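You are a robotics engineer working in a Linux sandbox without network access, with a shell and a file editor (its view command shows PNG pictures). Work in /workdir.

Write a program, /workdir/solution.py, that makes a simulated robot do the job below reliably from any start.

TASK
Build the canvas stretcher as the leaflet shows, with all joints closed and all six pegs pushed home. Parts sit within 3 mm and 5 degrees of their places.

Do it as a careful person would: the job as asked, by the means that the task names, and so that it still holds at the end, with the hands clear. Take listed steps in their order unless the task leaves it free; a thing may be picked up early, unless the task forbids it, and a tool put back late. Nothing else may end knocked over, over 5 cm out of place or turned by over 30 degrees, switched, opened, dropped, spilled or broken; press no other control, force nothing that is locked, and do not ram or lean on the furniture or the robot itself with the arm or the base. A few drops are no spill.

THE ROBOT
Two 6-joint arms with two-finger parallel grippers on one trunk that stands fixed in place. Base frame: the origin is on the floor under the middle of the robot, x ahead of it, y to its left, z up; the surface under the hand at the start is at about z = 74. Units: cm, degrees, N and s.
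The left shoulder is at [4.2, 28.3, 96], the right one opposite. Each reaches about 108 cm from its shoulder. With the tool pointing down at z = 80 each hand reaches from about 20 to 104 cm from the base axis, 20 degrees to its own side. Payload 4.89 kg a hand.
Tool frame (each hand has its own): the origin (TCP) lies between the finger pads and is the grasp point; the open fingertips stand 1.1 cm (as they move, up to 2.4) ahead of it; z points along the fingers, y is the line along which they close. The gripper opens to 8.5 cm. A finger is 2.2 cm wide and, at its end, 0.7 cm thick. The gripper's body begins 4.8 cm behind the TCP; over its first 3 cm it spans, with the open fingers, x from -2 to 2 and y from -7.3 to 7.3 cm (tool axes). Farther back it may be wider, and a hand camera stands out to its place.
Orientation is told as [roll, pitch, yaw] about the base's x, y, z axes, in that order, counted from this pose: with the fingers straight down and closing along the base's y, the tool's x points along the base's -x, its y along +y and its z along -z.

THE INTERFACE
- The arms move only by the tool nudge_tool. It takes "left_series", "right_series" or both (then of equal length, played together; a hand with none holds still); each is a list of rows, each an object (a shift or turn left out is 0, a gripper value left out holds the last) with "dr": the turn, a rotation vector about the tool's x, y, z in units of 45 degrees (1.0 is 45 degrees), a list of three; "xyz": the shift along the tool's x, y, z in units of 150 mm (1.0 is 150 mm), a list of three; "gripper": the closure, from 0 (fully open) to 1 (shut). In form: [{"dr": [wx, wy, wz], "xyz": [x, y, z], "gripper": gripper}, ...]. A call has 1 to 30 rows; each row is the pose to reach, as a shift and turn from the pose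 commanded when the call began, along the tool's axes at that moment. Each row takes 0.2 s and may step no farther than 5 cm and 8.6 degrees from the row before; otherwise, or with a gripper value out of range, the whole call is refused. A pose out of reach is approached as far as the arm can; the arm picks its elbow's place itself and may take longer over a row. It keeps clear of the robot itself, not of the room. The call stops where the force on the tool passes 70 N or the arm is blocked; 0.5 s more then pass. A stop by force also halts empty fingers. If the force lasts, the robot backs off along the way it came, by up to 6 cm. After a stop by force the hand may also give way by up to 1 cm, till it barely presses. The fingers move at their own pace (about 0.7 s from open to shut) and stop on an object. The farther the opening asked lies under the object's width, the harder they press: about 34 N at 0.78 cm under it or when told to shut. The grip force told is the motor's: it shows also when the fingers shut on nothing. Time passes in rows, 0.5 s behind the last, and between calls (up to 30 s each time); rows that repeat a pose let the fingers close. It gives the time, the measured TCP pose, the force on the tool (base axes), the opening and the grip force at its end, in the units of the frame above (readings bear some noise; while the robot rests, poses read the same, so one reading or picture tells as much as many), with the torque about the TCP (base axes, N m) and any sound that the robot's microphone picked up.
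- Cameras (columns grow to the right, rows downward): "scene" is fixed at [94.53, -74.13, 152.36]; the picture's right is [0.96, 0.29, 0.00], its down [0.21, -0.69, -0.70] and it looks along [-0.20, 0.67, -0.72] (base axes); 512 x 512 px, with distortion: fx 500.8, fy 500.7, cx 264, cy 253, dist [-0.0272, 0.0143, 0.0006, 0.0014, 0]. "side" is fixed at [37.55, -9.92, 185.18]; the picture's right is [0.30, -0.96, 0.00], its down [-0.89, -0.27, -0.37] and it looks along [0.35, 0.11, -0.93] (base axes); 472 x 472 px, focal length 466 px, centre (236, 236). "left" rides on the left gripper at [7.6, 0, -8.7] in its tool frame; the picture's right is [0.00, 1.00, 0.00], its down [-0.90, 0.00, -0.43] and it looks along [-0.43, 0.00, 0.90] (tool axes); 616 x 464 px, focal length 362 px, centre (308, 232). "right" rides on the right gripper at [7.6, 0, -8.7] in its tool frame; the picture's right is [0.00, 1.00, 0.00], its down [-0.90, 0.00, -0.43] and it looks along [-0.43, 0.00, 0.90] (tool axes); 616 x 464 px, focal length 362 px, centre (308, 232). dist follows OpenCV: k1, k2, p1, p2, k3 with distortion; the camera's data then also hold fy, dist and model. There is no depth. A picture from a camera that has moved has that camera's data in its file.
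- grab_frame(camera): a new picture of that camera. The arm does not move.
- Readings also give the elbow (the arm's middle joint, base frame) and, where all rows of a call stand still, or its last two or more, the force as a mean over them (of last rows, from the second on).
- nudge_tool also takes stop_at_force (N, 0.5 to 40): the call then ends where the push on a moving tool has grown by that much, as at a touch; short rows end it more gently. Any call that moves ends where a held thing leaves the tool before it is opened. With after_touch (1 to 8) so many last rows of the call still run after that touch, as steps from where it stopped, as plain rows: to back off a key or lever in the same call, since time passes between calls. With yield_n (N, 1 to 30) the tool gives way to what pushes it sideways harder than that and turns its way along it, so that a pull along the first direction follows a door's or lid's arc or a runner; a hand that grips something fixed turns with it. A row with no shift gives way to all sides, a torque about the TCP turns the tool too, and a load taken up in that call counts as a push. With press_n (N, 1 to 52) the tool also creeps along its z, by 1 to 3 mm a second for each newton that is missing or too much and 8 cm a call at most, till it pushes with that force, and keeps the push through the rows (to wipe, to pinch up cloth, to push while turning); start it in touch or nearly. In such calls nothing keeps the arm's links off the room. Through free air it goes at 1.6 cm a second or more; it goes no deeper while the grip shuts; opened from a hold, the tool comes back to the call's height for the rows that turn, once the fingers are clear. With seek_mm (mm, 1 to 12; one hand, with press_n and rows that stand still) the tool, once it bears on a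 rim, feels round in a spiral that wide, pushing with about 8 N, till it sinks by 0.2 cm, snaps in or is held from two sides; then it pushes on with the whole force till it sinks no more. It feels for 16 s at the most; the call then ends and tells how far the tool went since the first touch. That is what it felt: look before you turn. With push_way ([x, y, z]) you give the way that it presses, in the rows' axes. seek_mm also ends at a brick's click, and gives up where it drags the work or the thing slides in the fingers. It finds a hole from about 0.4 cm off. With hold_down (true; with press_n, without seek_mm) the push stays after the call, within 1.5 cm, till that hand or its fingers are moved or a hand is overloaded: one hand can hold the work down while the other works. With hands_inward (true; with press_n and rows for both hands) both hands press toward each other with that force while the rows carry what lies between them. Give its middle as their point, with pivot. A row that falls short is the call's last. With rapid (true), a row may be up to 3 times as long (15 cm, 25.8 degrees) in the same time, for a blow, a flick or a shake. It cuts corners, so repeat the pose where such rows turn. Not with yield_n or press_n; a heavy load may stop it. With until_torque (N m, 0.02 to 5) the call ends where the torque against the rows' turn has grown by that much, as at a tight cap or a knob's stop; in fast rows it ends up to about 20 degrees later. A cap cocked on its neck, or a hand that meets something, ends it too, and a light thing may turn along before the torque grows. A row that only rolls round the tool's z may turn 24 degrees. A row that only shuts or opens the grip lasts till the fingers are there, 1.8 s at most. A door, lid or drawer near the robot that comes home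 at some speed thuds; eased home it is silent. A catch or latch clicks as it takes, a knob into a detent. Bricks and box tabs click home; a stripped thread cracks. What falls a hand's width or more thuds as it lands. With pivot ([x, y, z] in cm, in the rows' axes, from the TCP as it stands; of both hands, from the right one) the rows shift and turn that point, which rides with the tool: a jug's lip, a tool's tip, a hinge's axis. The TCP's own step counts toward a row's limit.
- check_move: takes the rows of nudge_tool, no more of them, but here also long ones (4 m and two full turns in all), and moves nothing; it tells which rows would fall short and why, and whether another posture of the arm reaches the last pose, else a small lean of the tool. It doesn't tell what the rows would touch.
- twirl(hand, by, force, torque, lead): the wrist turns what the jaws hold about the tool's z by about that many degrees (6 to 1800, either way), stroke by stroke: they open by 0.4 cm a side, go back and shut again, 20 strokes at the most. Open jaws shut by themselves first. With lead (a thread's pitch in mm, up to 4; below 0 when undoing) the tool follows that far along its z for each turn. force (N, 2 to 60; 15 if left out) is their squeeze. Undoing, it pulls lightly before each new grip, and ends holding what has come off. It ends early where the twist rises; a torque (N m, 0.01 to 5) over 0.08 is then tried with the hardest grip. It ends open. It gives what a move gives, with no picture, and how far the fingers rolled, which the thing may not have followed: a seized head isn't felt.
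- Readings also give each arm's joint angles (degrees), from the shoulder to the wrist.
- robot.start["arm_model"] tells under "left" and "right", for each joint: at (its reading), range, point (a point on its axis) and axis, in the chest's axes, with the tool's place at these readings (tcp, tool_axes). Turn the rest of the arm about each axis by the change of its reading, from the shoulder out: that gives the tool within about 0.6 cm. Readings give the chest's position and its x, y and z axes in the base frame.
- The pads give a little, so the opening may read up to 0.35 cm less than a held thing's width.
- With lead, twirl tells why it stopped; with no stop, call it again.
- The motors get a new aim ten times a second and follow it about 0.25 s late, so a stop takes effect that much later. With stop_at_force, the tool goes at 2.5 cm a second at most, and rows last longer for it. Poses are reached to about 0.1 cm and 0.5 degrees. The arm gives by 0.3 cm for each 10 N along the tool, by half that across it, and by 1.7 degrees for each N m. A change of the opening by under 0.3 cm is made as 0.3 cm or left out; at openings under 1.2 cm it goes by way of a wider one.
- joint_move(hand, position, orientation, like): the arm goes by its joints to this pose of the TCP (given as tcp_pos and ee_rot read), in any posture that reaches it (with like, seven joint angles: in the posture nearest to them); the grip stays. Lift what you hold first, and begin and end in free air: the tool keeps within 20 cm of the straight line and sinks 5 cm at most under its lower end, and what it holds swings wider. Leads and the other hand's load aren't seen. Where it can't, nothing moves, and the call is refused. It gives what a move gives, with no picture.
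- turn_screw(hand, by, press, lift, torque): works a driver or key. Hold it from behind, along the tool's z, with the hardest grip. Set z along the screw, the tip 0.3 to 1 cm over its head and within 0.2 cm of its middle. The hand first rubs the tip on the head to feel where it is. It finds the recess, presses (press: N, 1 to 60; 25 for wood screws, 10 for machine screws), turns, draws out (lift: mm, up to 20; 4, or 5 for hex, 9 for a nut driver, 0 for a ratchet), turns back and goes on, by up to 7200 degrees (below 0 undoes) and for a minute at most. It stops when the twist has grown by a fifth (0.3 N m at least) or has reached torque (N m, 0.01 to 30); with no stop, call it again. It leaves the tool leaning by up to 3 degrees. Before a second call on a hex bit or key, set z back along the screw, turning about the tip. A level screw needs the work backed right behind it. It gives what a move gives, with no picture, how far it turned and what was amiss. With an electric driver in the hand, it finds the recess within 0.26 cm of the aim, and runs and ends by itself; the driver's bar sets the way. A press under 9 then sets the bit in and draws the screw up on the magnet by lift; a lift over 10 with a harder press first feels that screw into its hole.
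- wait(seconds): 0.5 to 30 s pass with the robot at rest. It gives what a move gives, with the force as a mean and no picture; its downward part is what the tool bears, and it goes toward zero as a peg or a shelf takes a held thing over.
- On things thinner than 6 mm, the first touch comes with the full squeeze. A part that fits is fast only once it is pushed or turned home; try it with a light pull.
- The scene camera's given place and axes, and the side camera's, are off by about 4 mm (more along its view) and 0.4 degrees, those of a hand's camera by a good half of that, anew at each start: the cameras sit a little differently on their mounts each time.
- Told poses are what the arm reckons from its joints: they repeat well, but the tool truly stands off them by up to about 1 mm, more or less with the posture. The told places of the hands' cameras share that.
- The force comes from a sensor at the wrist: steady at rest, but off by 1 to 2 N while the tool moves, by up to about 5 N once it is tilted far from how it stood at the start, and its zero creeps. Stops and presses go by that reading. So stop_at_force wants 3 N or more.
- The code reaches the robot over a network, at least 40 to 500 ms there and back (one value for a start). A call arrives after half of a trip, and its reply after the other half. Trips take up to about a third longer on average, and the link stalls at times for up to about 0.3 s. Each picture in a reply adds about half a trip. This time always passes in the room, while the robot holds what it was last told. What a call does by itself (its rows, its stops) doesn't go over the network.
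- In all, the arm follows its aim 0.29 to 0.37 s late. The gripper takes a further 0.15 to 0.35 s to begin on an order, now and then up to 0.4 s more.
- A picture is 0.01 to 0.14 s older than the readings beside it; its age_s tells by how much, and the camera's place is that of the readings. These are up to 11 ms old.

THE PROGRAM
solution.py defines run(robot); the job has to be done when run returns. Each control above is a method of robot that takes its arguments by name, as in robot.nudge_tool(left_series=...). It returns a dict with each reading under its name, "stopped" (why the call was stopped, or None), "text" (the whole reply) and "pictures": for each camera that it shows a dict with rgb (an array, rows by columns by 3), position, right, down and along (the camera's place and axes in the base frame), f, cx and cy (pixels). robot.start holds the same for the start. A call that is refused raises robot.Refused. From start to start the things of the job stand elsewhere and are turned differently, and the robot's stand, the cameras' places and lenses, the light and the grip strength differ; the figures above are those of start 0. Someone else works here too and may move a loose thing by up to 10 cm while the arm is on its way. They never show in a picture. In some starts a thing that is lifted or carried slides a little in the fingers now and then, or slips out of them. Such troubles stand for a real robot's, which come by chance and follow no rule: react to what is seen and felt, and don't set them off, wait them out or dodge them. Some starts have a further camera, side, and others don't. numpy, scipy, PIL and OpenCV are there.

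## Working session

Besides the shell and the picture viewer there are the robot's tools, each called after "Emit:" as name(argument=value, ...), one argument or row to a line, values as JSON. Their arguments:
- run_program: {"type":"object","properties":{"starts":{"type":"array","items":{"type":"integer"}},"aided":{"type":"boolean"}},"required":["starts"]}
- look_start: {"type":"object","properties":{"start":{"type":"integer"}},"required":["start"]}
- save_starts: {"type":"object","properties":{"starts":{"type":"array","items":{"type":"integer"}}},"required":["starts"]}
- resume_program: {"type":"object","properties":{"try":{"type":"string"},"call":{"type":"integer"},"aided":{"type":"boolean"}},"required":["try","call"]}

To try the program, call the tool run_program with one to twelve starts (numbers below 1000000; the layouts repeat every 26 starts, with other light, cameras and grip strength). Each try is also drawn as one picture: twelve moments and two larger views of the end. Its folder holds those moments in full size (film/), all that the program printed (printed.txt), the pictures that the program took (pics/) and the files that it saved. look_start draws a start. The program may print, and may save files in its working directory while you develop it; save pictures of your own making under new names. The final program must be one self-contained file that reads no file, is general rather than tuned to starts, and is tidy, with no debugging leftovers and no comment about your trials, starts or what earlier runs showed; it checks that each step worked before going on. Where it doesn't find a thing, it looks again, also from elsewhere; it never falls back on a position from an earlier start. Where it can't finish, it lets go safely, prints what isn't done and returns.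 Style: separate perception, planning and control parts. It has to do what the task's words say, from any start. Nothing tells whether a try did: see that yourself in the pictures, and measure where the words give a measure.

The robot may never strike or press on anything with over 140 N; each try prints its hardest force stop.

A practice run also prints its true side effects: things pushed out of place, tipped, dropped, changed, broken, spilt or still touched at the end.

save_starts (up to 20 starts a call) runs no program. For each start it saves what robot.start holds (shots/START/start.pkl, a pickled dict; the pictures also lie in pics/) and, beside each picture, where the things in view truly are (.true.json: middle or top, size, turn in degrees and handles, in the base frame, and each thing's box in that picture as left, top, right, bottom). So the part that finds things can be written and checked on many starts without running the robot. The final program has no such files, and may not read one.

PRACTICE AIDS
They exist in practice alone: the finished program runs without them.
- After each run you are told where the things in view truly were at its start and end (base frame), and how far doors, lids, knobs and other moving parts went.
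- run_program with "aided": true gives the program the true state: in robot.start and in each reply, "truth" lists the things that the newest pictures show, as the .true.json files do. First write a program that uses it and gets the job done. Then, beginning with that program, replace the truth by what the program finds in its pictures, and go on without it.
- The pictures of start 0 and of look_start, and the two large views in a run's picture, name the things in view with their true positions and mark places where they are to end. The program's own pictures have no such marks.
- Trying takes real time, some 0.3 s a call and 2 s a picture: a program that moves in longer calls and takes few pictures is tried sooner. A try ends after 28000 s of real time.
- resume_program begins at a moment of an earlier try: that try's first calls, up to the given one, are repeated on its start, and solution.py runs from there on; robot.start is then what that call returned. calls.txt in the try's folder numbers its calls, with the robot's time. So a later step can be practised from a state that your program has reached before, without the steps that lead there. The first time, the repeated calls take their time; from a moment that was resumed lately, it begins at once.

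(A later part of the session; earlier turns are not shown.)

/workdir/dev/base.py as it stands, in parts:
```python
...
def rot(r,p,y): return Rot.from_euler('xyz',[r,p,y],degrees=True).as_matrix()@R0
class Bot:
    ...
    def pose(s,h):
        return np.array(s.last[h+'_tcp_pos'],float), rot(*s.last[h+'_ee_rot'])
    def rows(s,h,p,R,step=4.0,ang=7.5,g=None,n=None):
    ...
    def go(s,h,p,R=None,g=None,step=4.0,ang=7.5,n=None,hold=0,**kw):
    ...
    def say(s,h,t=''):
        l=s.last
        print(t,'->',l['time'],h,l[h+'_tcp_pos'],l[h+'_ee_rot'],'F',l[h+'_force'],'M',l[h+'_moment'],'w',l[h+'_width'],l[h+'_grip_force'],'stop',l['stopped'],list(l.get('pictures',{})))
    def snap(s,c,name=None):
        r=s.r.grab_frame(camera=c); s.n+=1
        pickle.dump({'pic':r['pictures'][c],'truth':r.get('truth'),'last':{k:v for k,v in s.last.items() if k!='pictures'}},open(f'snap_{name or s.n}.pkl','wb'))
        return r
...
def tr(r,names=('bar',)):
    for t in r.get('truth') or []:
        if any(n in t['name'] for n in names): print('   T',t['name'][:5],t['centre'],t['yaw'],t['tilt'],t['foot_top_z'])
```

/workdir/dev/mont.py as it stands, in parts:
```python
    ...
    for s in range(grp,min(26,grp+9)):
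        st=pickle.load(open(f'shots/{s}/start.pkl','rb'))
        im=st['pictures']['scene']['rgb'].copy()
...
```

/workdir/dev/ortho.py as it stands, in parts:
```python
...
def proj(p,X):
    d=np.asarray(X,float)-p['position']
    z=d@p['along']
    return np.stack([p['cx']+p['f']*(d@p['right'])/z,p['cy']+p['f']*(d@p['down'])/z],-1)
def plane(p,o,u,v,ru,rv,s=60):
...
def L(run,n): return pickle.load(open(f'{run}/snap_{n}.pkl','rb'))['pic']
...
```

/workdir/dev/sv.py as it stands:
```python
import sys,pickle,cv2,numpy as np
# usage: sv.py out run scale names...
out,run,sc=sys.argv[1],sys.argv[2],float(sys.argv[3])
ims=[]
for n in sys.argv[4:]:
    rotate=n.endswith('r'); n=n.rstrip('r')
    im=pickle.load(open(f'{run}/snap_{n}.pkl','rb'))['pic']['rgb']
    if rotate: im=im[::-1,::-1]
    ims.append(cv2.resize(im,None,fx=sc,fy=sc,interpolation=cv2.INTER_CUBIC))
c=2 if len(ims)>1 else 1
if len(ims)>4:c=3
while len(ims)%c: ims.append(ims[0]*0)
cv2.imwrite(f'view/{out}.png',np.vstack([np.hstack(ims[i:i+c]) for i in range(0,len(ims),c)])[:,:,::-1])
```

View /workdir/view/a.png

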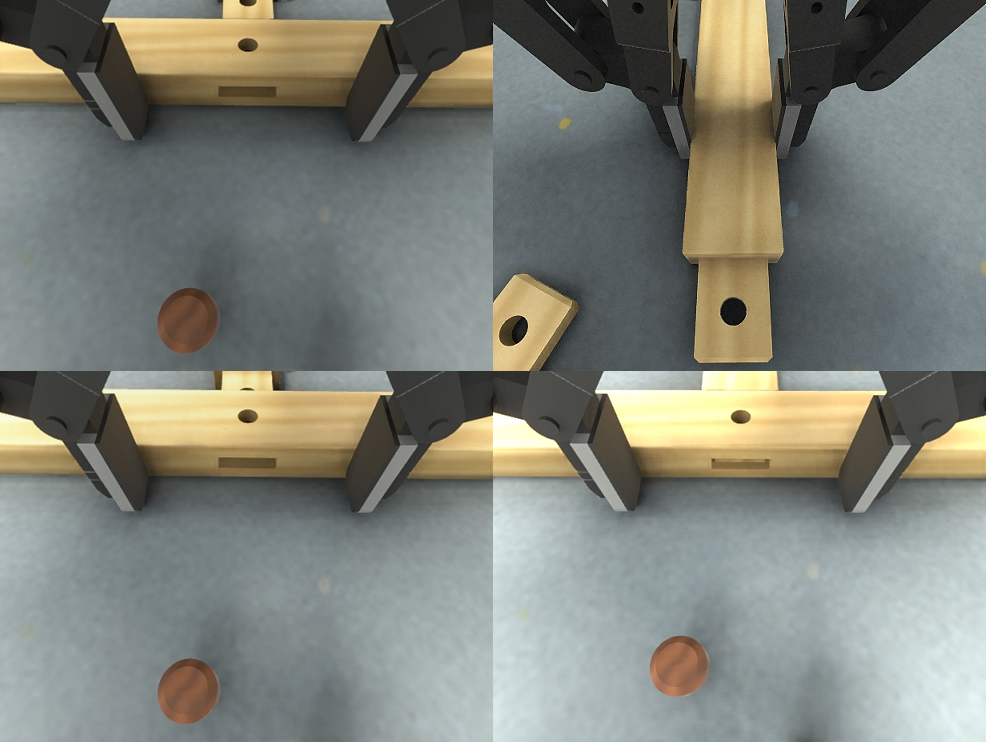

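```bash
cd /workdir; python3 - <<'E'
import pickle,numpy as np,sys,cv2
sys.path.insert(0,'dev')
from base import rot
for s in range(0,26,2):
    st=pickle.load(open(f'shots/{s}/start.pkl','rb'))
    o=[]
    for h in ('left','right'):
        p=st['pictures'][h]; R=rot(*st[h+'_ee_rot'])
        o.append((np.round(R.T@(p['position']-st[h+'_tcp_pos']),2).tolist(),np.round(R.T@p['along'],3).tolist(),p['f'],p['cx'],p['cy'],p.get('dist'),p['rgb'].shape[:2]))
    p=st['pictures']['scene'];q=st['pictures'].get('side')
    print(s,o[0],o[1][2:],p['rgb'].shape[:2],p['f'],p.get('model'),np.round(p['position']),q['rgb'].shape[:2],q.get('dist'))
ims=[]
for s in (2,4,9,10,12,14,15,19,20,21,24,11):
    st=pickle.load(open(f'shots/{s}/start.pkl','rb'))
    im=cv2.resize(st['pictures']['right' if s not in (9,14,19) else 'left']['rgb'][::-1,::-1],(462,348),interpolation=cv2.INTER_AREA).copy(); cv2.putText(im,str(s),(200,20),0,0.7,(255,0,0),2); ims.append(im)
cv2.imwrite('view/a.png',np.vstack([np.hstack(ims[i:i+4]) for i in range(0,12,4)])[:,:,::-1])
E
```

```text
0 ([7.59, 0.11, -8.59], [-0.431, -0.0, 0.902], 362.2, 308.0, 232.0, None, (464, 616)) (362.2, 308.0, 232.0, None, (464, 616)) (512, 512) 500.8 radial [ 95. -74. 152.] (472, 472) None
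2 ([7.66, 0.04, -8.61], [-0.432, -0.001, 0.902], 362.2, 308.0, 232.0, None, (464, 616)) (362.2, 308.0, 232.0, None, (464, 616)) (512, 512) 461.7 radial [115. -56. 161.] (472, 472) None
4 ([7.61, 0.1, -8.64], [-0.429, 0.001, 0.904], 362.2, 308.0, 232.0, None, (464, 616)) (362.2, 308.0, 232.0, None, (464, 616)) (512, 512) 480.3 radial [131. -76. 144.] (472, 472) None
6 ([7.68, -0.04, -8.6], [-0.43, -0.002, 0.903], 362.2, 308.0, 232.0, None, (464, 616)) (362.2, 308.0, 232.0, None, (464, 616)) (512, 512) 526.5 radial [ 61. -65. 154.] (472, 472) None
8 ([7.53, -0.14, -8.55], [-0.43, 0.0, 0.903], 362.2, 308.0, 232.0, None, (464, 616)) (362.2, 308.0, 232.0, None, (464, 616)) (512, 512) 534.1 radial [ 60. -43. 169.] (472, 472) None
10 ([7.49, -0.09, -8.59], [-0.43, 0.0, 0.903], 362.2, 308.0, 232.0, None, (464, 616)) (362.2, 308.0, 232.0, None, (464, 616)) (512, 512) 437.0 radial [  -1. -109.  151.] (472, 472) None
12 ([7.62, -0.08, -8.59], [-0.431, 0.001, 0.902], 362.2, 308.0, 232.0, None, (464, 616)) (362.2, 308.0, 232.0, None, (464, 616)) (512, 512) 517.8 radial [ 92. -90. 157.] (472, 472) None
14 ([7.69, 0.1, -8.58], [-0.429, -0.002, 0.903], 362.2, 308.0, 232.0, None, (464, 616)) (362.2, 308.0, 232.0, None, (464, 616)) (512, 512) 451.5 radial [ 60. -62. 171.] (472, 472) None
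16 ([7.49, -0.07, -8.61], [-0.429, -0.001, 0.903], 362.2, 308.0, 232.0, None, (464, 616)) (362.2, 308.0, 232.0, None, (464, 616)) (512, 512) 507.3 radial [ 47. -80. 141.] (472, 472) None
18 ([7.52, -0.04, -8.61], [-0.432, -0.001, 0.902], 362.2, 308.0, 232.0, None, (464, 616)) (362.2, 308.0, 232.0, None, (464, 616)) (512, 512) 678.8 radial [  58. -131.  204.] (472, 472) None
20 ([7.48, 0.06, -8.63], [-0.43, -0.001, 0.903], 362.2, 308.0, 232.0, None, (464, 616)) (362.2, 308.0, 232.0, None, (464, 616)) (512, 512) 446.6 radial [128. -53. 151.] (472, 472) None
22 ([7.68, -0.11, -8.6], [-0.429, 0.002, 0.903], 362.2, 308.0, 232.0, None, (464, 616)) (362.2, 308.0, 232.0, None, (464, 616)) (512, 512) 466.4 radial [ 93. -51. 173.] (472, 472) None
24 ([7.55, 0.12, -8.6], [-0.431, 0.0, 0.902], 362.2, 308.0, 232.0, None, (464, 616)) (362.2, 308.0, 232.0, None, (464, 616)) (512, 512) 515.4 radial [107. -50. 166.] (472, 472) None
```

View /workdir/view/a.png

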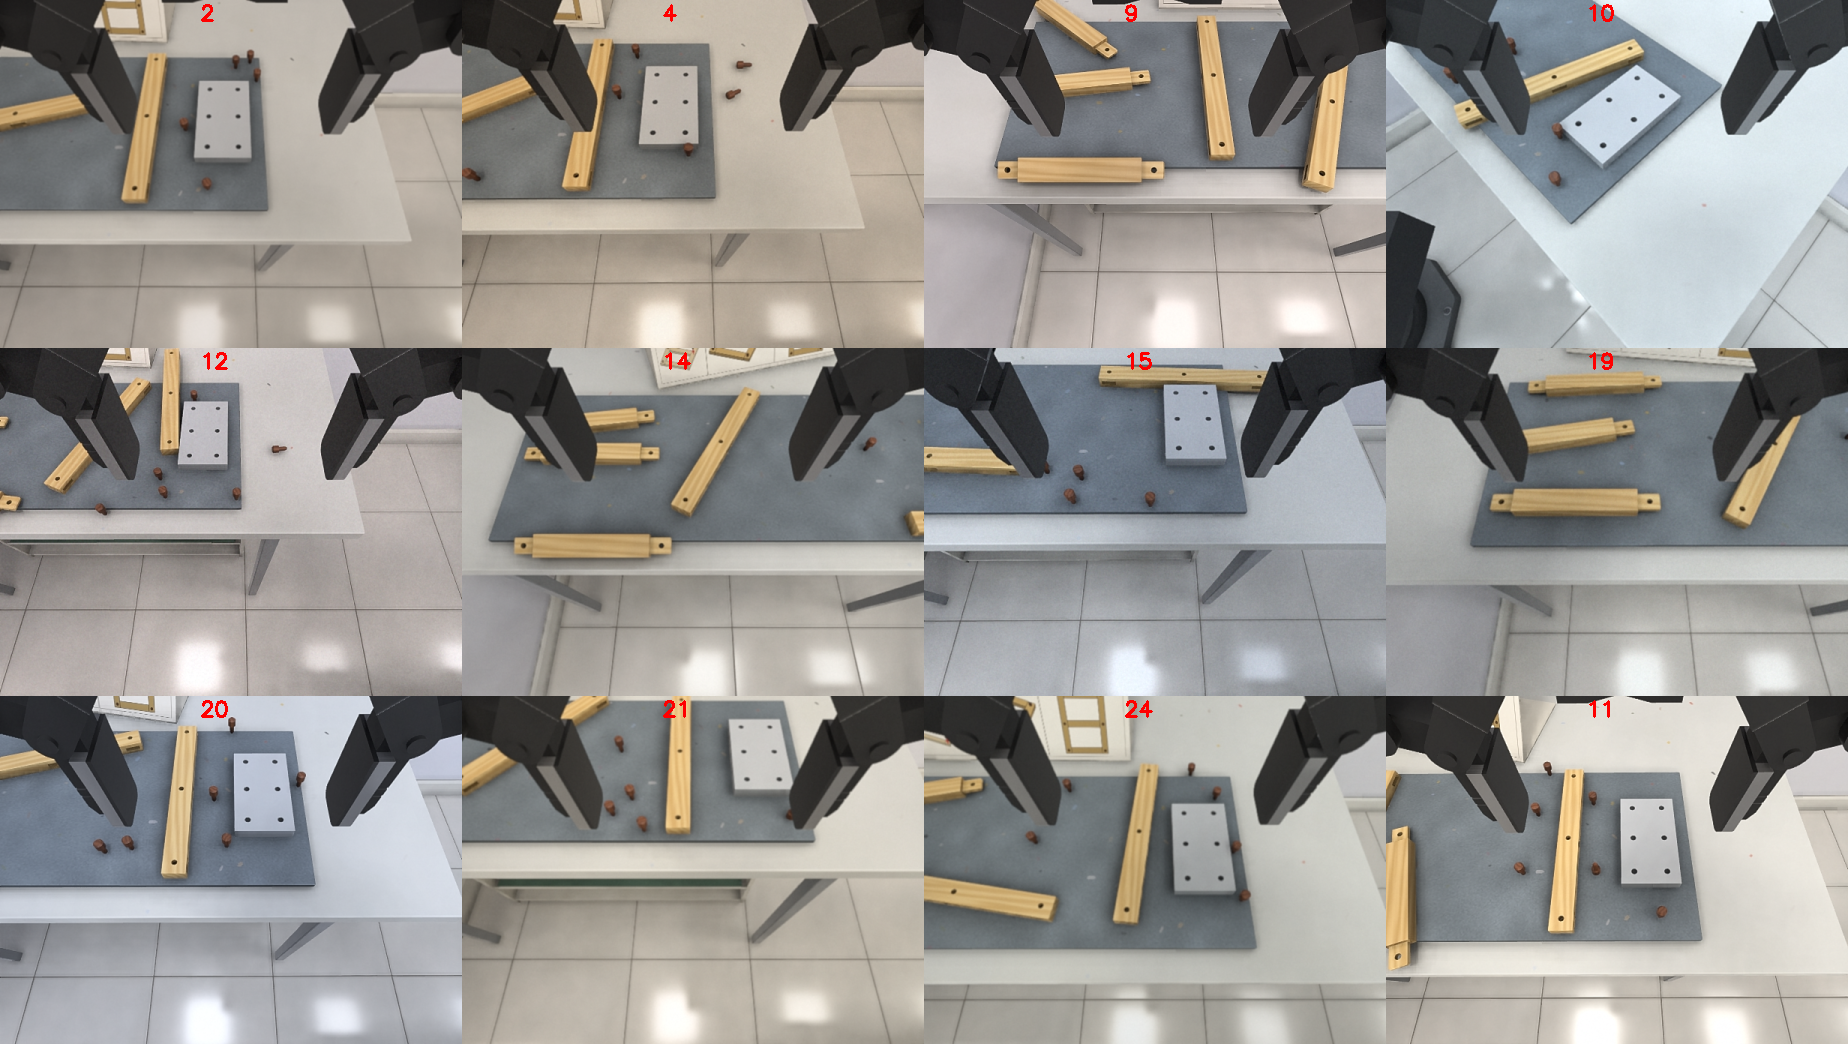

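```bash
cd /workdir; grep -n -A7 "go \[66.   3.  77.5\]" runs/005_start0/printed.txt | cut -c1-150; grep "go \[ 80.5" runs/005_start0/printed.txt | cut -c1-170; python3 - <<'E'
import pickle,numpy as np,sys,glob
sys.path.insert(0,'dev')
from base import rot
for i in range(1,11):
    d=pickle.load(open(f'runs/004_start0/snap_{i}.pkl','rb')); h='left' if i<6 else 'right'
    p=d['pic'];st=d['last']; R=rot(*st[h+'_ee_rot'])
    print(h,np.round(R.T@(p['position']-st[h+'_tcp_pos']),3),np.round(R.T@p['along'],4),np.round(R.T@p['right'],4))
for s in (0,3,5,10,12):
    am=pickle.load(open(f'shots/{s}/start.pkl','rb'))['arm_model']['right']
    P=np.array(am['point']);A=np.array(am['axis'])
    d=lambda a,b,ax:np.linalg.norm(np.cross(a-b,ax))
    print(s,P[0],'a2',d(P[3],P[1],A[1]),'a3',d(P[4],P[3],A[1]),'d4',(P[6]-P[0])@A[1],(P[5]-P[0])@A[1],'d5',(P[6]-P[5])@A[5],'d6',(np.array(am['tcp'])-P[5])@A[6],am['range'])
E
```

```text
39:go [66.   3.  77.5] {} -> 68.5 left [65.93, 3.02, 77.48] [-0.3, -0.2, 0.8] F [0.0, -0.1, -0.3] M [0.02, 0.0, 0.03] w 3.4 30.6 stop None []
40-   T long  [91.5, -13.0, 75.8] -176.0 0 [74.9, 76.7]
41-   T short [65.9, 3.0, 75.8] 1.0 0 [74.9, 76.7]
42-   T short [75.7, 31.1, 75.8] 100.0 0 [74.9, 76.7]
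43-   T short [87.4, 37.8, 75.8] 66.0 0 [74.9, 76.7]
44-   T long  [80.3, -9.8, 75.8] -179.0 0 [74.9, 76.7]
45-   T long  [91.5, -13.0, 75.8] -176.0 0 [74.9, 76.7]
46-   T short [65.9, 3.0, 75.8] 1.0 0 [74.9, 76.7]
go [ 80.5 -18.   84. ] {} -> 63.1 right [80.44, -18.01, 83.98] [0.2, 0.2, 91.1] F [0.5, -0.3, 0.4] M [0.05, 0.06, -0.01] w 5.11 0.0 stop None []
go [ 80.5 -18.   77.5] {} -> 64.2 right [80.45, -18.02, 77.48] [0.2, 0.2, 91.1] F [-1.0, 0.4, 0.6] M [-0.05, 0.01, 0.05] w 5.11 0.3 stop None []
go [ 80.5 -18.   77.5] {} -> 66.4 right [80.42, -17.99, 77.55] [0.3, 0.1, 91.2] F [-0.1, 0.7, 2.2] M [0.01, 0.06, 0.11] w 3.4 33.5 stop None []
left [ 7.588  0.078 -8.616] [-0.4319 -0.001   0.9019] [1.e-04 1.e+00 9.e-04]
left [ 7.648  0.107 -8.587] [-4.303e-01  6.000e-04  9.026e-01] [-0.0011  1.     -0.0011]
left [ 7.612  0.091 -8.646] [-4.303e-01  5.000e-04  9.027e-01] [-3.e-04  1.e+00 -6.e-04]
left [ 7.59   0.078 -8.637] [-4.293e-01  5.000e-04  9.031e-01] [-4.e-04  1.e+00 -6.e-04]
left [ 7.58   0.109 -8.59 ] [-4.305e-01 -9.000e-04  9.026e-01] [-8.e-04  1.e+00  6.e-04]
right [ 7.58   0.074 -8.721] [-4.310e-01 -5.000e-04  9.023e-01] [-9.e-04  1.e+00  2.e-04]
right [ 7.595  0.085 -8.717] [-4.307e-01  2.000e-04  9.026e-01] [-9.e-04  1.e+00 -7.e-04]
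right [ 7.616  0.073 -8.726] [-4.311e-01 -1.000e-04  9.023e-01] [-8.e-04  1.e+00 -4.e-04]
right [ 7.561  0.074 -8.737] [-0.4297 -0.0011  0.903 ] [-5.0e-04  1.0e+00  1.1e-03]
right [ 7.525  0.033 -8.683] [-4.299e-01 -1.000e-04  9.029e-01] [-1.e-03  1.e+00 -3.e-04]
0 [  6. -42.   0.] a2 42.50560180767807 a3 39.19984460531701 d4 13.357225000000003 13.403471000000001 d5 -9.996106000000005 d6 24.204171999999996 [[-170.0, 170.0], [-95.0, 112.0], [0.0, 0.0], [2.0, 164.0], [-66.0, 273.0], [-170.0, 170.0], [-175.0, 175.0]]
3 [  6. -42.   0.] a2 42.50349502308011 a3 39.19824383054621 d4 13.410826 13.399666000000002 d5 -10.0037 d6 24.202479999999998 [[-170.0, 170.0], [-95.0, 112.0], [0.0, 0.0], [2.0, 164.0], [-66.0, 273.0], [-170.0, 170.0], [-175.0, 175.0]]
5 [  6. -42.   0.] a2 42.50401609222866 a3 39.20234001898854 d4 13.411504 13.401688 d5 -9.998897999999999 d6 24.210017999999998 [[-170.0, 170.0], [-95.0, 112.0], [0.0, 0.0], [2.0, 164.0], [-66.0, 273.0], [-170.0, 170.0], [-175.0, 175.0]]
10 [  6. -42.   0.] a2 42.50065616852193 a3 39.20357718004221 d4 13.401596000000001 13.395178999999999 d5 -9.994683999999996 d6 24.210262 [[-170.0, 170.0], [-95.0, 112.0], [0.0, 0.0], [2.0, 164.0], [-66.0, 273.0], [-170.0, 170.0], [-175.0, 175.0]]
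12 [  6. -42.   0.] a2 42.50476060754047 a3 39.20374876871415 d4 13.404456000000001 13.401231999999997 d5 -9.999329999999995 d6 24.19785 [[-170.0, 170.0], [-95.0, 112.0], [0.0, 0.0], [2.0, 164.0], [-66.0, 273.0], [-170.0, 170.0], [-175.0, 175.0]]
```

```bash
cd /workdir; cat > dev/e4.py <<'E'
def run(robot):
    b=Bot(robot)
    T=robot.start['truth']
    # hand geometry: right hand seen by left camera
    b.go('right',[62,-12,100],rot(0,0,0))
    for k,(yaw,g) in enumerate([(0,0),(90,0),(90,0.6),(90,1.0)]):
        b.go('right',[62,-12,100],rot(0,0,yaw),g=g,hold=3)
        if k==0: b.go('left',[62,14,110],rot(-65,0,0)@np.array([[0,1,0],[-1,0,0],[0,0,1.]]).T) if False else b.go('left',[62,14,108],rot(0,-60,-90))
        b.snap('left','h%d'%k); b.snap('right','f%d'%k)
    b.go('left',[55,35,105],rot(0,0,0))
    b.go('right',[62,-25,100],rot(0,0,0),g=0)
    k=0
    for z in (88,96):
        for yaw in (-135,-90,-45,0,45,90,135):
            b.go('right',[80,-30,z],rot(0,0,yaw)); b.snap('right','c%d'%k); k+=1
    for p,r in (([72,-30,90],(0,-20,0)),([80,-20,90],(-20,0,0)),([80,-12,90],(0,0,0)),([80,-12,90],(0,0,90)),([80,-12,90],(0,0,-90)),([70,-12,86],(0,0,0)),([70,-12,84],(0,0,90))):
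        b.go('right',p,rot(*r)); b.snap('right','c%d'%k); k+=1
    # push on the block
    b.go('right',[75,-30,84],rot(0,0,90),g=1); b.go('right',[75,-30,77.7])
    b.go('right',[75,-35,77.7],step=0.2,stop_at_force=5)
    for i in range(7):
        b.go('right',b.cmd['right'][0]+[0,-0.15,0],hold=2)
    tr(b.snap('scene'),('board',))
    b.go('right',[75,-30,78]);b.go('right',[75,-30,90])
E
cat dev/base.py dev/e4.py > solution.py
```

```text
(no output)
```

Emit:
run_program(
  starts=[0],
  aided=true,
)

```text
start 0: the program ran to its end; ended at 88 s after 71 calls; force stops 1, the hardest at 70 N; side effects: none; picture: runs/007_start0/film.png
truly, at the start (base frame, cm): long stretcher bar middle [91.5, -13.0, 75.8], turned -177.0 degrees; short stretcher bar middle [65.7, 26.9, 75.8], turned -91.0 degrees; short stretcher bar middle [75.7, 31.1, 75.8], turned 100.0 degrees; short stretcher bar middle [87.4, 37.8, 75.8], turned 65.0 degrees; stretcher peg middle [69.7, -9.9, 76.3], turned -97.0 degrees; stretcher peg middle [86.6, -28.0, 76.3], turned 125.0 degrees; stretcher peg middle [81.7, -31.9, 76.3], turned -161.0 degrees; stretcher peg middle [92.7, -39.4, 76.3], turned -17.0 degrees; stretcher peg middle [64.1, -18.9, 76.3], turned -145.0 degrees; stretcher peg middle [86.9, -43.7, 76.3], turned 158.0 degrees; long stretcher bar middle [80.4, -10.1, 75.8], turned -179.0 degrees; stretcher work board middle [79.0, -1.0, 75.3], turned -90.0 degrees
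truly, at the end (base frame, cm): long stretcher bar middle [91.5, -13.0, 75.8], turned -177.0 degrees; short stretcher bar middle [65.7, 26.9, 75.8], turned -91.0 degrees; short stretcher bar middle [75.7, 31.1, 75.8], turned 100.0 degrees; short stretcher bar middle [87.4, 37.8, 75.8], turned 65.0 degrees; stretcher peg middle [69.7, -9.9, 76.3], turned -97.0 degrees; stretcher peg middle [86.6, -28.0, 76.3], turned 125.0 degrees; stretcher peg middle [81.7, -31.9, 76.3], turned -161.0 degrees; stretcher peg middle [92.7, -39.4, 76.3], turned -17.0 degrees; stretcher peg middle [64.1, -18.9, 76.3], turned -145.0 degrees; stretcher peg middle [86.9, -43.7, 76.3], turned 158.0 degrees; long stretcher bar middle [80.4, -10.1, 75.8], turned -179.0 degrees; stretcher work board middle [79.0, -1.0, 75.3], turned -90.0 degrees
, -15.56, 85.21] [-1.1, -1.1, -49.6] F [0.3, 0.1, 0.2] M [-0.01, 0.04, 0.0] w 8.51 0.0 stop None []
go [ 70 -12  86] {} -> 68.7 right [60.69, -22.12, 81.43] [-1.2, 1.1, 40.3] F [0.8, 0.4, 0.2] M [-0.06, 0.14, 0.02] w 8.51 0.0 stop None []
go [ 70 -12  84] {} -> 71.9 right [60.66, -22.19, 79.43] [0.9, 1.2, 130.3] F [0.6, -0.2, 0.1] M [0.03, 0.09, 0.01] w 8.51 0.0 stop None []
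go [ 75 -30  84] {} -> 73.8 right [76.19, -32.68, 79.68] [1.2, 0.8, 130.3] F [0.0, 0.0, 0.2] M [-0.02, -0.01, 0.03] w 0.0 27.6 stop None []
go [ 75.  -30.   77.7] {} -> 74.8 right [76.24, -32.58, 78.95] [1.3, 1.1, 130.3] F [-0.2, 3.0, 5.4] M [0.02, 0.09, 0.0] w 0.59 0.0 stop stopped in row 2 (right hand): the force on the tool passed its limit at 70 N (the readings are from after the stop); the commanded pose is now the measured one []
go [ 75.  -35.   77.7] {'stop_at_force': 5} -> 76.2 right [76.06, -32.9, 78.99] [1.3, 1.1, 130.2] F [-0.8, -0.1, 3.3] M [-0.04, 0.01, 0.01] w 0.55 0.1 stop stopped in row 4 (right hand): the force on the tool changed by as much as was asked; the commanded pose now lies on the row's line, as far along as the tool got []
go [ 76.06 -33.05  78.99] {} -> 77.5 right [76.09, -32.95, 78.99] [1.3, 1.1, 130.3] F [-0.4, 1.0, 3.3] M [0.0, 0.03, 0.02] w 0.59 0.3 stop None []
go [ 76.06 -33.2   78.99] {} -> 78.9 right [76.06, -33.06, 79.0] [1.2, 1.1, 130.4] F [-0.2, 2.6, 3.1] M [0.03, 0.06, 0.06] w 0.59 0.5 stop None []
go [ 76.06 -33.35  78.99] {} -> 80.2 right [76.07, -33.19, 79.0] [1.3, 1.1, 130.3] F [-0.4, 2.3, 3.7] M [-0.07, 0.07, 0.04] w 0.59 0.1 stop None []
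go [ 76.06 -33.5   78.99] {} -> 81.6 right [76.04, -33.38, 79.0] [1.2, 1.1, 130.3] F [0.0, 2.3, 3.3] M [-0.03, 0.04, 0.05] w 0.59 0.1 stop None []
go [ 76.06 -33.65  78.99] {} -> 82.9 right [76.06, -33.54, 79.02] [1.3, 1.1, 130.3] F [-0.7, 2.2, 3.3] M [-0.03, 0.02, 0.03] w 0.59 0.0 stop None []
go [ 76.06 -33.8   78.99] {} -> 84.3 right [76.06, -33.71, 79.03] [1.3, 1.1, 130.3] F [-0.5, 2.4, 2.9] M [-0.1, 0.1, 0.04] w 0.59 0.1 stop None []
go [ 76.06 -33.95  78.99] {} -> 85.6 right [76.08, -33.86, 79.0] [1.2, 1.1, 130.3] F [0.3, 2.0, 3.2] M [-0.03, 0.12, 0.02] w 0.59 0.3 stop None []
   T stret [79.0, -1.0, 75.3] -90.0 0 [74.0, 76.6]
go [ 75 -30  78] {} -> 86.9 right [75.03, -29.94, 77.96] [1.4, 1.2, 130.2] F [0.9, 0.2, -0.1] M [-0.01, 0.1, 0.02] w 0.59 0.1 stop None []
go [ 75 -30  90] {} -> 88.4 right [74.99, -29.95, 89.97] [1.3, 1.1, 130.3] F [0.4, 0.1, 0.1] M [-0.02, 0.05, 0.01] w 0.59 0.1 stop None []
```

```bash
cd /workdir; cut -c1-110 runs/007_start0/printed.txt | sed -n 1,30p | awk '{print}' | cut -c1-100; python3 - <<'E'
import pickle
for i in range(0,21):
    t=pickle.load(open(f'runs/007_start0/snap_c{i}.pkl','rb'))['last']
    ex=[l for l in t['text'].split('\n') if not l.startswith(('left_','right_','time','chest')) and 'joints allow' not in l]
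    if ex: print(i,ex,t['right_joint angles'])
E
python3 dev/sv.py a runs/007_start0 1 h0r h1r h2r h3r
```

```text
go [ 62 -12 100] {} -> 2.2 right [61.95, -12.01, 99.97] [-0.1, 0.0, 0.0] F [0.6, -0.3, 0.1] M [0.06,
go [ 62 -12 100] {} -> 3.7 right [61.94, -12.01, 99.97] [0.0, 0.1, 0.0] F [0.4, -0.8, 0.0] M [0.11, 
go [ 62  14 108] {} -> 7.3 left [62.06, 14.01, 108.02] [0.0, -60.1, -90.0] F [0.9, 1.7, -2.5] M [-0.
go [ 62 -12 100] {} -> 11.2 right [61.95, -12.0, 99.99] [0.1, 0.1, 89.8] F [0.3, -0.3, -0.1] M [0.04
go [ 62 -12 100] {} -> 13.9 right [61.95, -12.0, 100.0] [0.1, 0.1, 89.8] F [0.1, -0.4, 0.2] M [0.06,
go [ 62 -12 100] {} -> 16.2 right [61.95, -12.0, 100.0] [0.1, 0.1, 89.8] F [0.2, -0.5, 0.2] M [0.05,
go [ 55  35 105] {} -> 19.9 left [54.96, 35.03, 104.98] [0.1, -0.2, 0.0] F [0.1, 0.0, 0.2] M [-0.01,
go [ 62 -25 100] {} -> 23.1 right [61.94, -24.97, 99.98] [0.0, -0.1, 0.1] F [0.0, 0.3, -0.1] M [-0.0
go [ 80 -30  88] {} -> 27.4 right [79.97, -29.99, 87.93] [-0.3, -0.1, -135.2] F [0.1, 0.2, 0.2] M [-
go [ 80 -30  88] {} -> 29.7 right [79.96, -30.02, 87.93] [-0.1, -0.2, -89.9] F [-0.1, -0.4, 0.4] M [
go [ 80 -30  88] {} -> 31.7 right [79.94, -30.04, 88.01] [-0.1, -0.2, -45.1] F [0.0, 0.2, 0.1] M [-0
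go [ 80 -30  88] {} -> 34.0 right [79.94, -30.04, 88.0] [-0.1, -0.2, -0.2] F [0.1, 0.6, 0.0] M [-0.1
go [ 80 -30  88] {} -> 36.2 right [79.94, -30.03, 88.0] [0.0, -0.1, 45.0] F [0.2, -0.4, -0.2] M [0.0
go [ 80 -30  88] {} -> 38.2 right [79.94, -30.02, 88.0] [0.1, -0.1, 90.1] F [0.4, -0.2, 0.3] M [0.03
go [ 80 -30  88] {} -> 40.5 right [79.94, -30.02, 88.01] [0.1, -0.2, 134.9] F [-0.4, 0.2, 0.0] M [-0
go [ 80 -30  96] {} -> 42.7 right [79.98, -29.79, 91.55] [0.1, -0.1, 174.4] F [0.2, -0.2, -0.4] M [0
go [ 80 -30  96] {} -> 43.7 right [79.96, -29.71, 91.54] [0.7, 0.1, 174.8] F [0.4, 0.0, -0.4] M [-0.
go [ 80 -30  96] {} -> 44.8 right [80.03, -29.57, 91.54] [0.7, 0.1, 174.8] F [-0.1, -0.4, -0.4] M [0
go [ 80 -30  96] {} -> 45.8 right [79.98, -29.47, 91.54] [0.7, 0.1, 174.8] F [0.2, -0.3, -0.4] M [0.
go [ 80 -30  96] {} -> 46.8 right [79.97, -29.35, 91.54] [1.1, 0.3, 175.3] F [0.4, -0.4, -0.3] M [0.
go [ 80 -30  96] {} -> 47.8 right [79.94, -29.26, 91.54] [1.1, 0.3, 175.4] F [0.6, -0.6, -0.2] M [0.
go [ 80 -30  96] {} -> 48.9 right [80.02, -29.12, 91.52] [1.3, -0.2, 175.4] F [0.2, -1.0, -0.3] M [0
go [ 72 -30  90] {} -> 53.5 right [73.9, -34.45, 85.7] [-0.9, -19.0, 40.7] F [0.0, -1.1, 0.0] M [0.1
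go [ 80 -20  90] {} -> 55.1 right [73.47, -21.61, 85.42] [-21.1, 1.0, 40.4] F [1.1, -0.4, -0.6] M [0
go [ 80 -12  90] {} -> 56.6 right [68.31, -15.56, 85.29] [-1.3, 0.9, 40.4] F [1.2, 0.2, 0.0] M [-0.0
go [ 80 -12  90] {} -> 59.8 right [68.37, -15.56, 85.21] [1.1, 1.2, 130.6] F [0.3, 0.3, -0.4] M [-0.
go [ 80 -12  90] {} -> 65.5 right [68.36, -15.56, 85.21] [-1.1, -1.1, -49.6] F [0.3, 0.1, 0.2] M [-0
go [ 70 -12  86] {} -> 68.7 right [60.69, -22.12, 81.43] [-1.2, 1.1, 40.3] F [0.8, 0.4, 0.2] M [-0.0
go [ 70 -12  84] {} -> 71.9 right [60.66, -22.19, 79.43] [0.9, 1.2, 130.3] F [0.6, -0.2, 0.1] M [0.0
go [ 75 -30  84] {} -> 73.8 right [76.19, -32.68, 79.68] [1.2, 0.8, 130.3] F [0.0, 0.0, 0.2] M [-0.0
7 ['right hand out of reach, approached as far as the arm can: row 7 (row 7: joint 6 at its end (1 is at the shoulder); short by 0.7 cm and 9.0 degrees)'] [-0.9, 39.3, 0.0, 70.3, 109.4, 90.1, -175.3]
8 ['right hand out of reach, approached as far as the arm can: row 1 (row 1: joint 6 at its end (1 is at the shoulder); short by 0.1 cm and 6.0 degrees)'] [-0.6, 39.3, 0.0, 70.4, 109.7, 90.7, -175.5]
9 ['right hand out of reach, approached as far as the arm can: row 1 (row 1: joint 6 at its end (1 is at the shoulder); short by 0.1 cm and 7.0 degrees)'] [-0.5, 39.4, 0.0, 70.2, 109.6, 90.7, -175.4]
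10 ['right hand out of reach, approached as far as the arm can: row 1 (row 1: joint 6 at its end (1 is at the shoulder); short by 0.1 cm and 6.0 degrees)'] [-0.5, 39.4, 0.0, 70.2, 109.6, 90.7, -175.3]
11 ['right hand out of reach, approached as far as the arm can: row 1 (row 1: joint 6 at its end (1 is at the shoulder); short by 0.1 cm and 6.0 degrees)'] [-0.2, 39.3, 0.0, 70.3, 109.8, 91.1, -175.6]
12 ['right hand out of reach, approached as far as the arm can: row 1 (row 1: joint 6 at its end (1 is at the shoulder); short by 0.1 cm and 7.0 degrees)'] [-0.1, 39.3, 0.0, 70.4, 109.8, 91.1, -175.5]
13 ['right hand out of reach, approached as far as the arm can: row 1 (row 1: joint 6 at its end (1 is at the shoulder); short by 0.1 cm and 6.0 degrees)'] [0.0, 39.7, 0.0, 69.6, 108.9, 91.3, -175.3]
```

View /workdir/view/a.png

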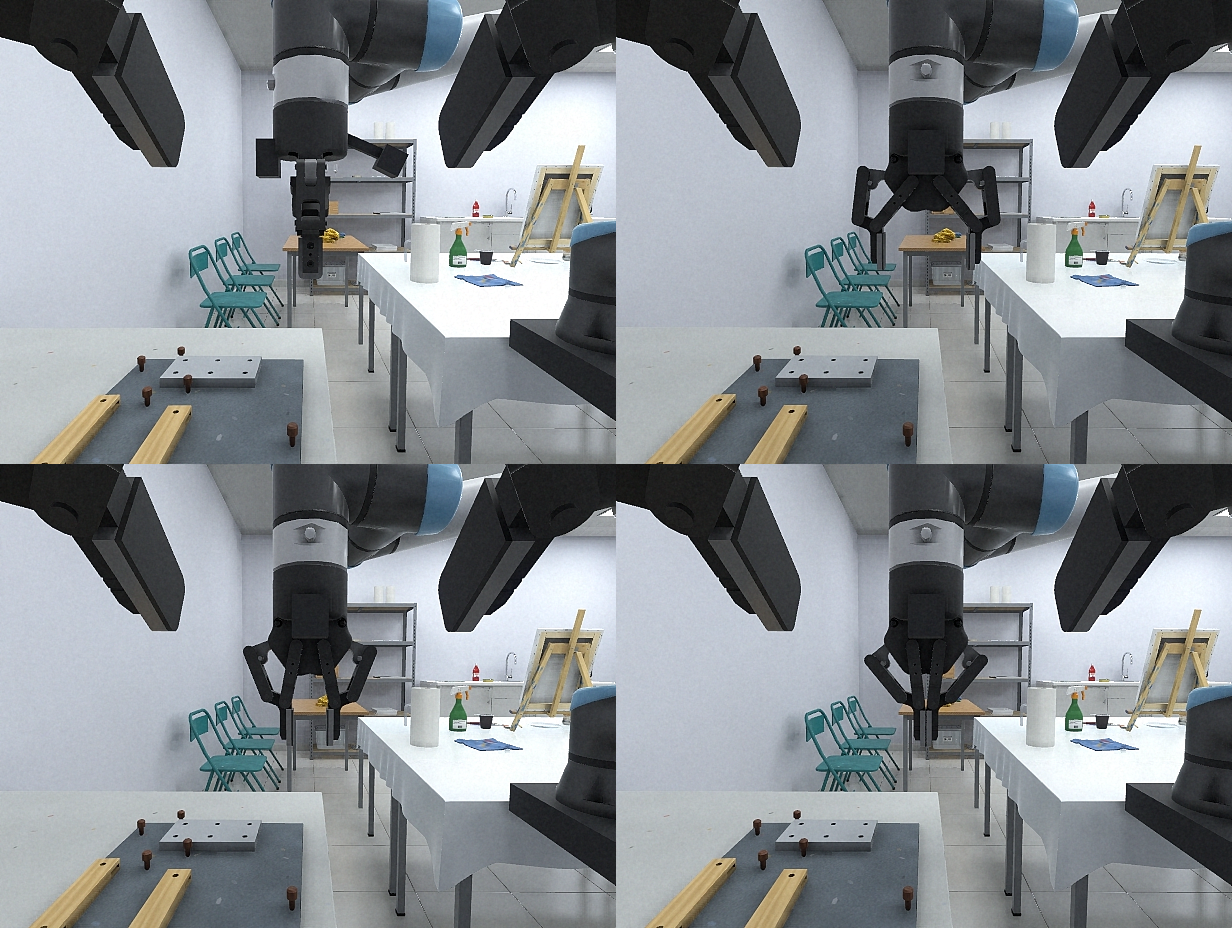

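```bash
cd /workdir; python3 - <<'E'
import sys; sys.path.insert(0,'dev')
from ortho import *
R='runs/007_start0'
o=[61.95,-12,100]
ims=[plane(L(R,'h0'),o,[-1,0,0],[0,0,-1],(-8,16),(-26,4),30)]+[plane(L(R,n),o,[-1,0,0],[0,0,-1],(-8,8),(-26,4),30) for n in ('h1','h2','h3')]
im=np.hstack(ims); im=(255*(im/255.)**0.6).astype(np.uint8)
cv2.imwrite('view/a.png',im[:,:,::-1])
E
```

```text
(no output)
```

View /workdir/view/a.png

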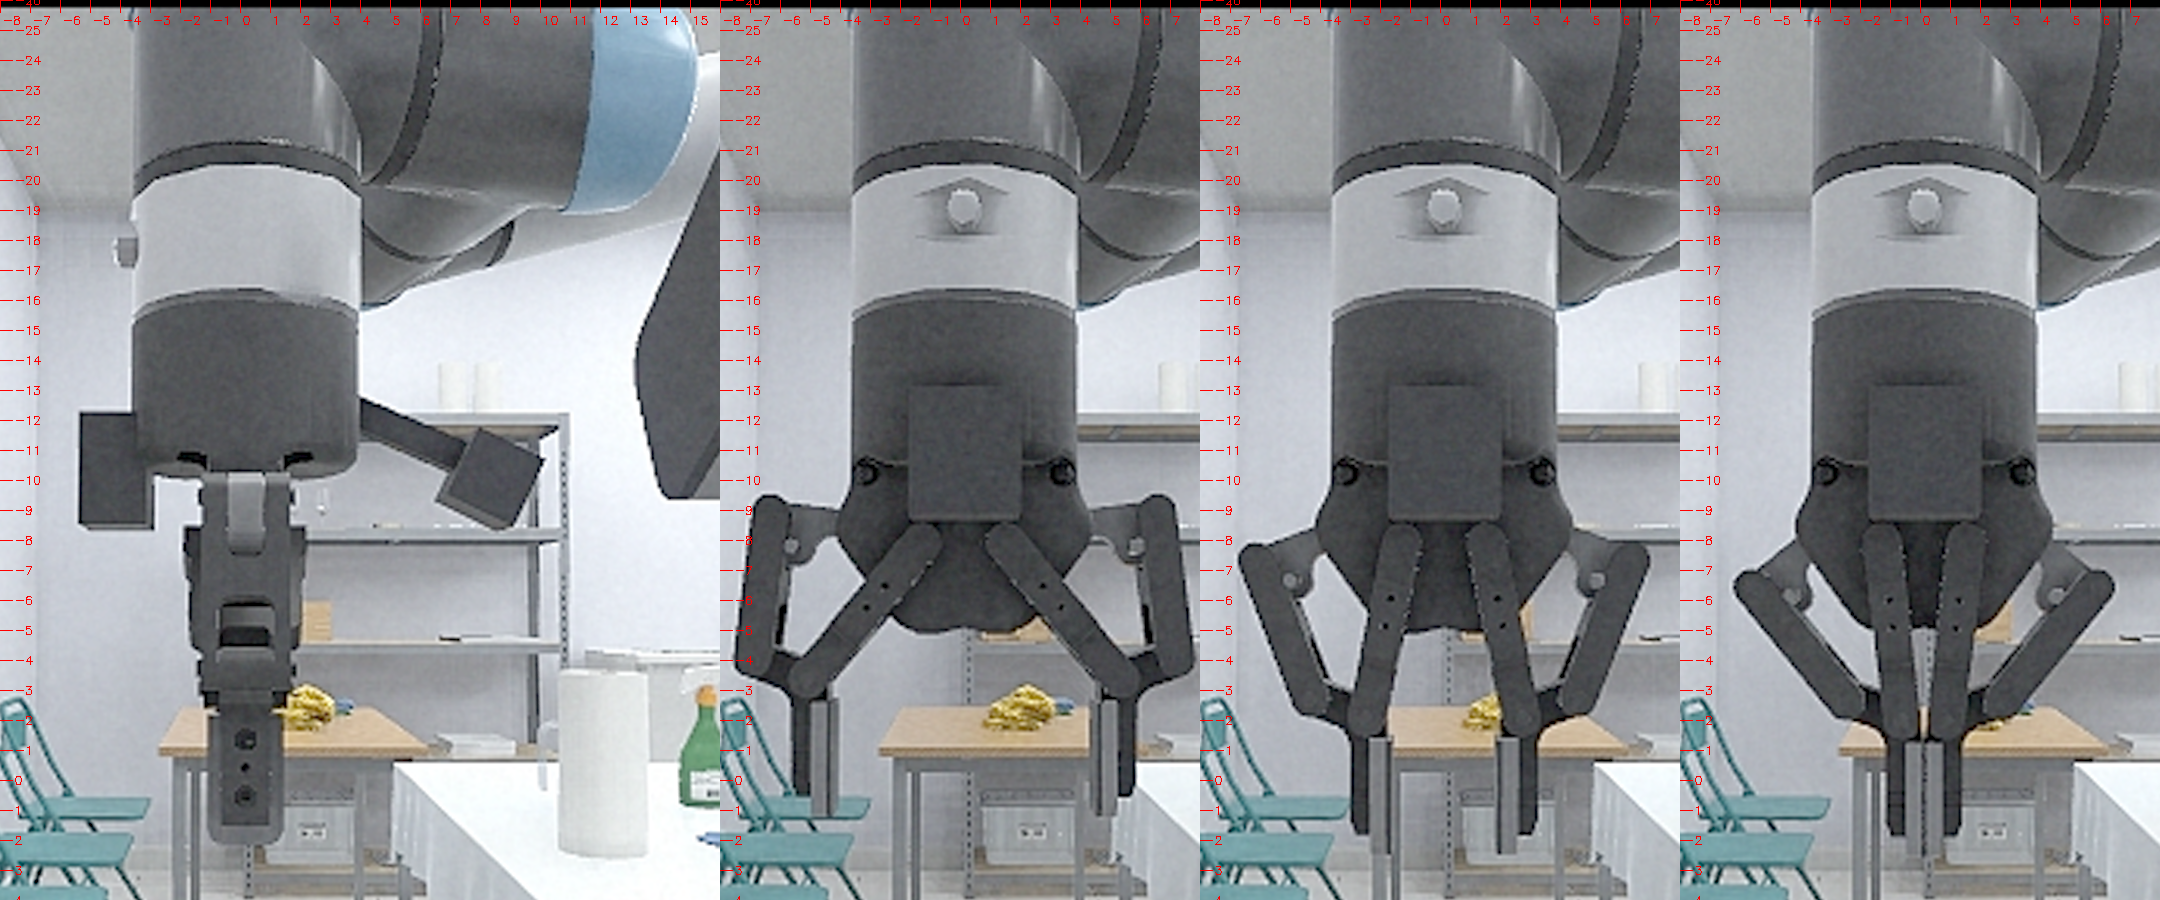

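```bash
cd /workdir; cat > dev/data.py <<'E'
import pickle,json,glob,numpy as np
def start(s): return pickle.load(open(f'/workdir/shots/{s}/start.pkl','rb'))
def things(s):
    th={}
    for f in glob.glob(f'/workdir/shots/{s}/pics/*.true.json'):
        for t in json.load(open(f))['things']: th[(t['name'],tuple(t['centre']))]=t
    return [th[k] for k in sorted(th)]
E
python3 - <<'E'
import sys; sys.path.insert(0,'dev')
from data import *; from ortho import proj; import cv2
np.set_printoptions(precision=2,suppress=True,linewidth=200)
for cam in ('right','scene'):
  A=[]
  for s in range(26):
    st=start(s);p=st['pictures'][cam];im=cv2.blur(p['rgb'].astype(np.float32),(3,3))+4
    L=np.log(im); ch=np.dstack([L[...,0]-L[...,1],L[...,1]-L[...,2],im[...,1]])
    g={'long':[],'peg':[]}
    for t in json.load(open(f'shots/{s}/pics/000_{cam}.true.json'))['things']:
        c=np.array(t['centre'],float)
        if 'long' in t['name']:
            a=np.radians(t['yaw']); pts=[c+[-np.sin(a)*k,np.cos(a)*k,0.9] for k in (-10,-6,-3,3,6,10)];key='long'
        elif 'peg' in t['name'] and t['tilt']==0: pts=[c+[0,0,1.0]];key='peg'
        else: continue
        for q in proj(p,pts).astype(int):
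            if 0<=q[0]<im.shape[1] and 0<=q[1]<im.shape[0] and ch[q[1],q[0],2]>25: g[key].append(ch[q[1],q[0]])
    fl=ch.reshape(-1,3); br=fl[fl[:,2]>np.percentile(fl[:,2],60)]
    w=np.median(br,0)
    A.append(np.r_[w,np.median(g['long'],0)-[*w[:2],0],(np.median(g['peg'],0)-[*w[:2],0]) if g['peg'] else [np.nan]*3])
  A=np.array(A); print(cam); print(np.nanpercentile(A,[0,10,50,90,100],axis=0))
st=start(0);p=st['pictures']['right']['rgb']
print('board',p[110:130,380:420].reshape(-1,3).mean(0),'block',p[200:220,275:295].reshape(-1,3).mean(0),'table',p[100:200,100:180].reshape(-1,3).mean(0))
import pickle
d=pickle.load(open('runs/007_start0/snap_c3.pkl','rb'))['pic']['rgb']; cv2.imwrite('view/a.png',np.hstack([pickle.load(open(f'runs/007_start0/snap_c{i}.pkl','rb'))['pic']['rgb'] for i in (1,3,5)])[:,:,::-1])
E
```

```text
right
[[ -0.09  -0.05 173.22   0.08   0.15 143.89   0.2    0.08  58.11]
 [ -0.05  -0.04 180.61   0.14   0.3  159.92   0.29   0.11  65.08]
 [  0.     0.01 195.78   0.16   0.32 176.03   0.35   0.18  79.31]
 [  0.04   0.06 224.     0.17   0.34 206.31   0.37   0.22  89.08]
 [  0.06   0.08 227.33   0.17   0.36 215.44   0.39   0.23 101.5 ]]
scene
[[ -0.19  -0.12 169.89   0.15   0.29 152.67  -0.05  -0.06  41.17]
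 [ -0.03  -0.04 183.61   0.16   0.31 161.42  -0.02  -0.03  62.53]
 [  0.01   0.01 199.94   0.16   0.34 182.58   0.24   0.11  88.08]
 [  0.02   0.04 212.67   0.17   0.37 196.47   0.34   0.21 108.28]
 [  0.04   0.08 221.56   0.17   0.37 208.17   0.35   0.23 114.44]]
board [110.87 117.78 124.57] block [158.39 159.44 162.93] table [183.23 181.68 179.13]
```

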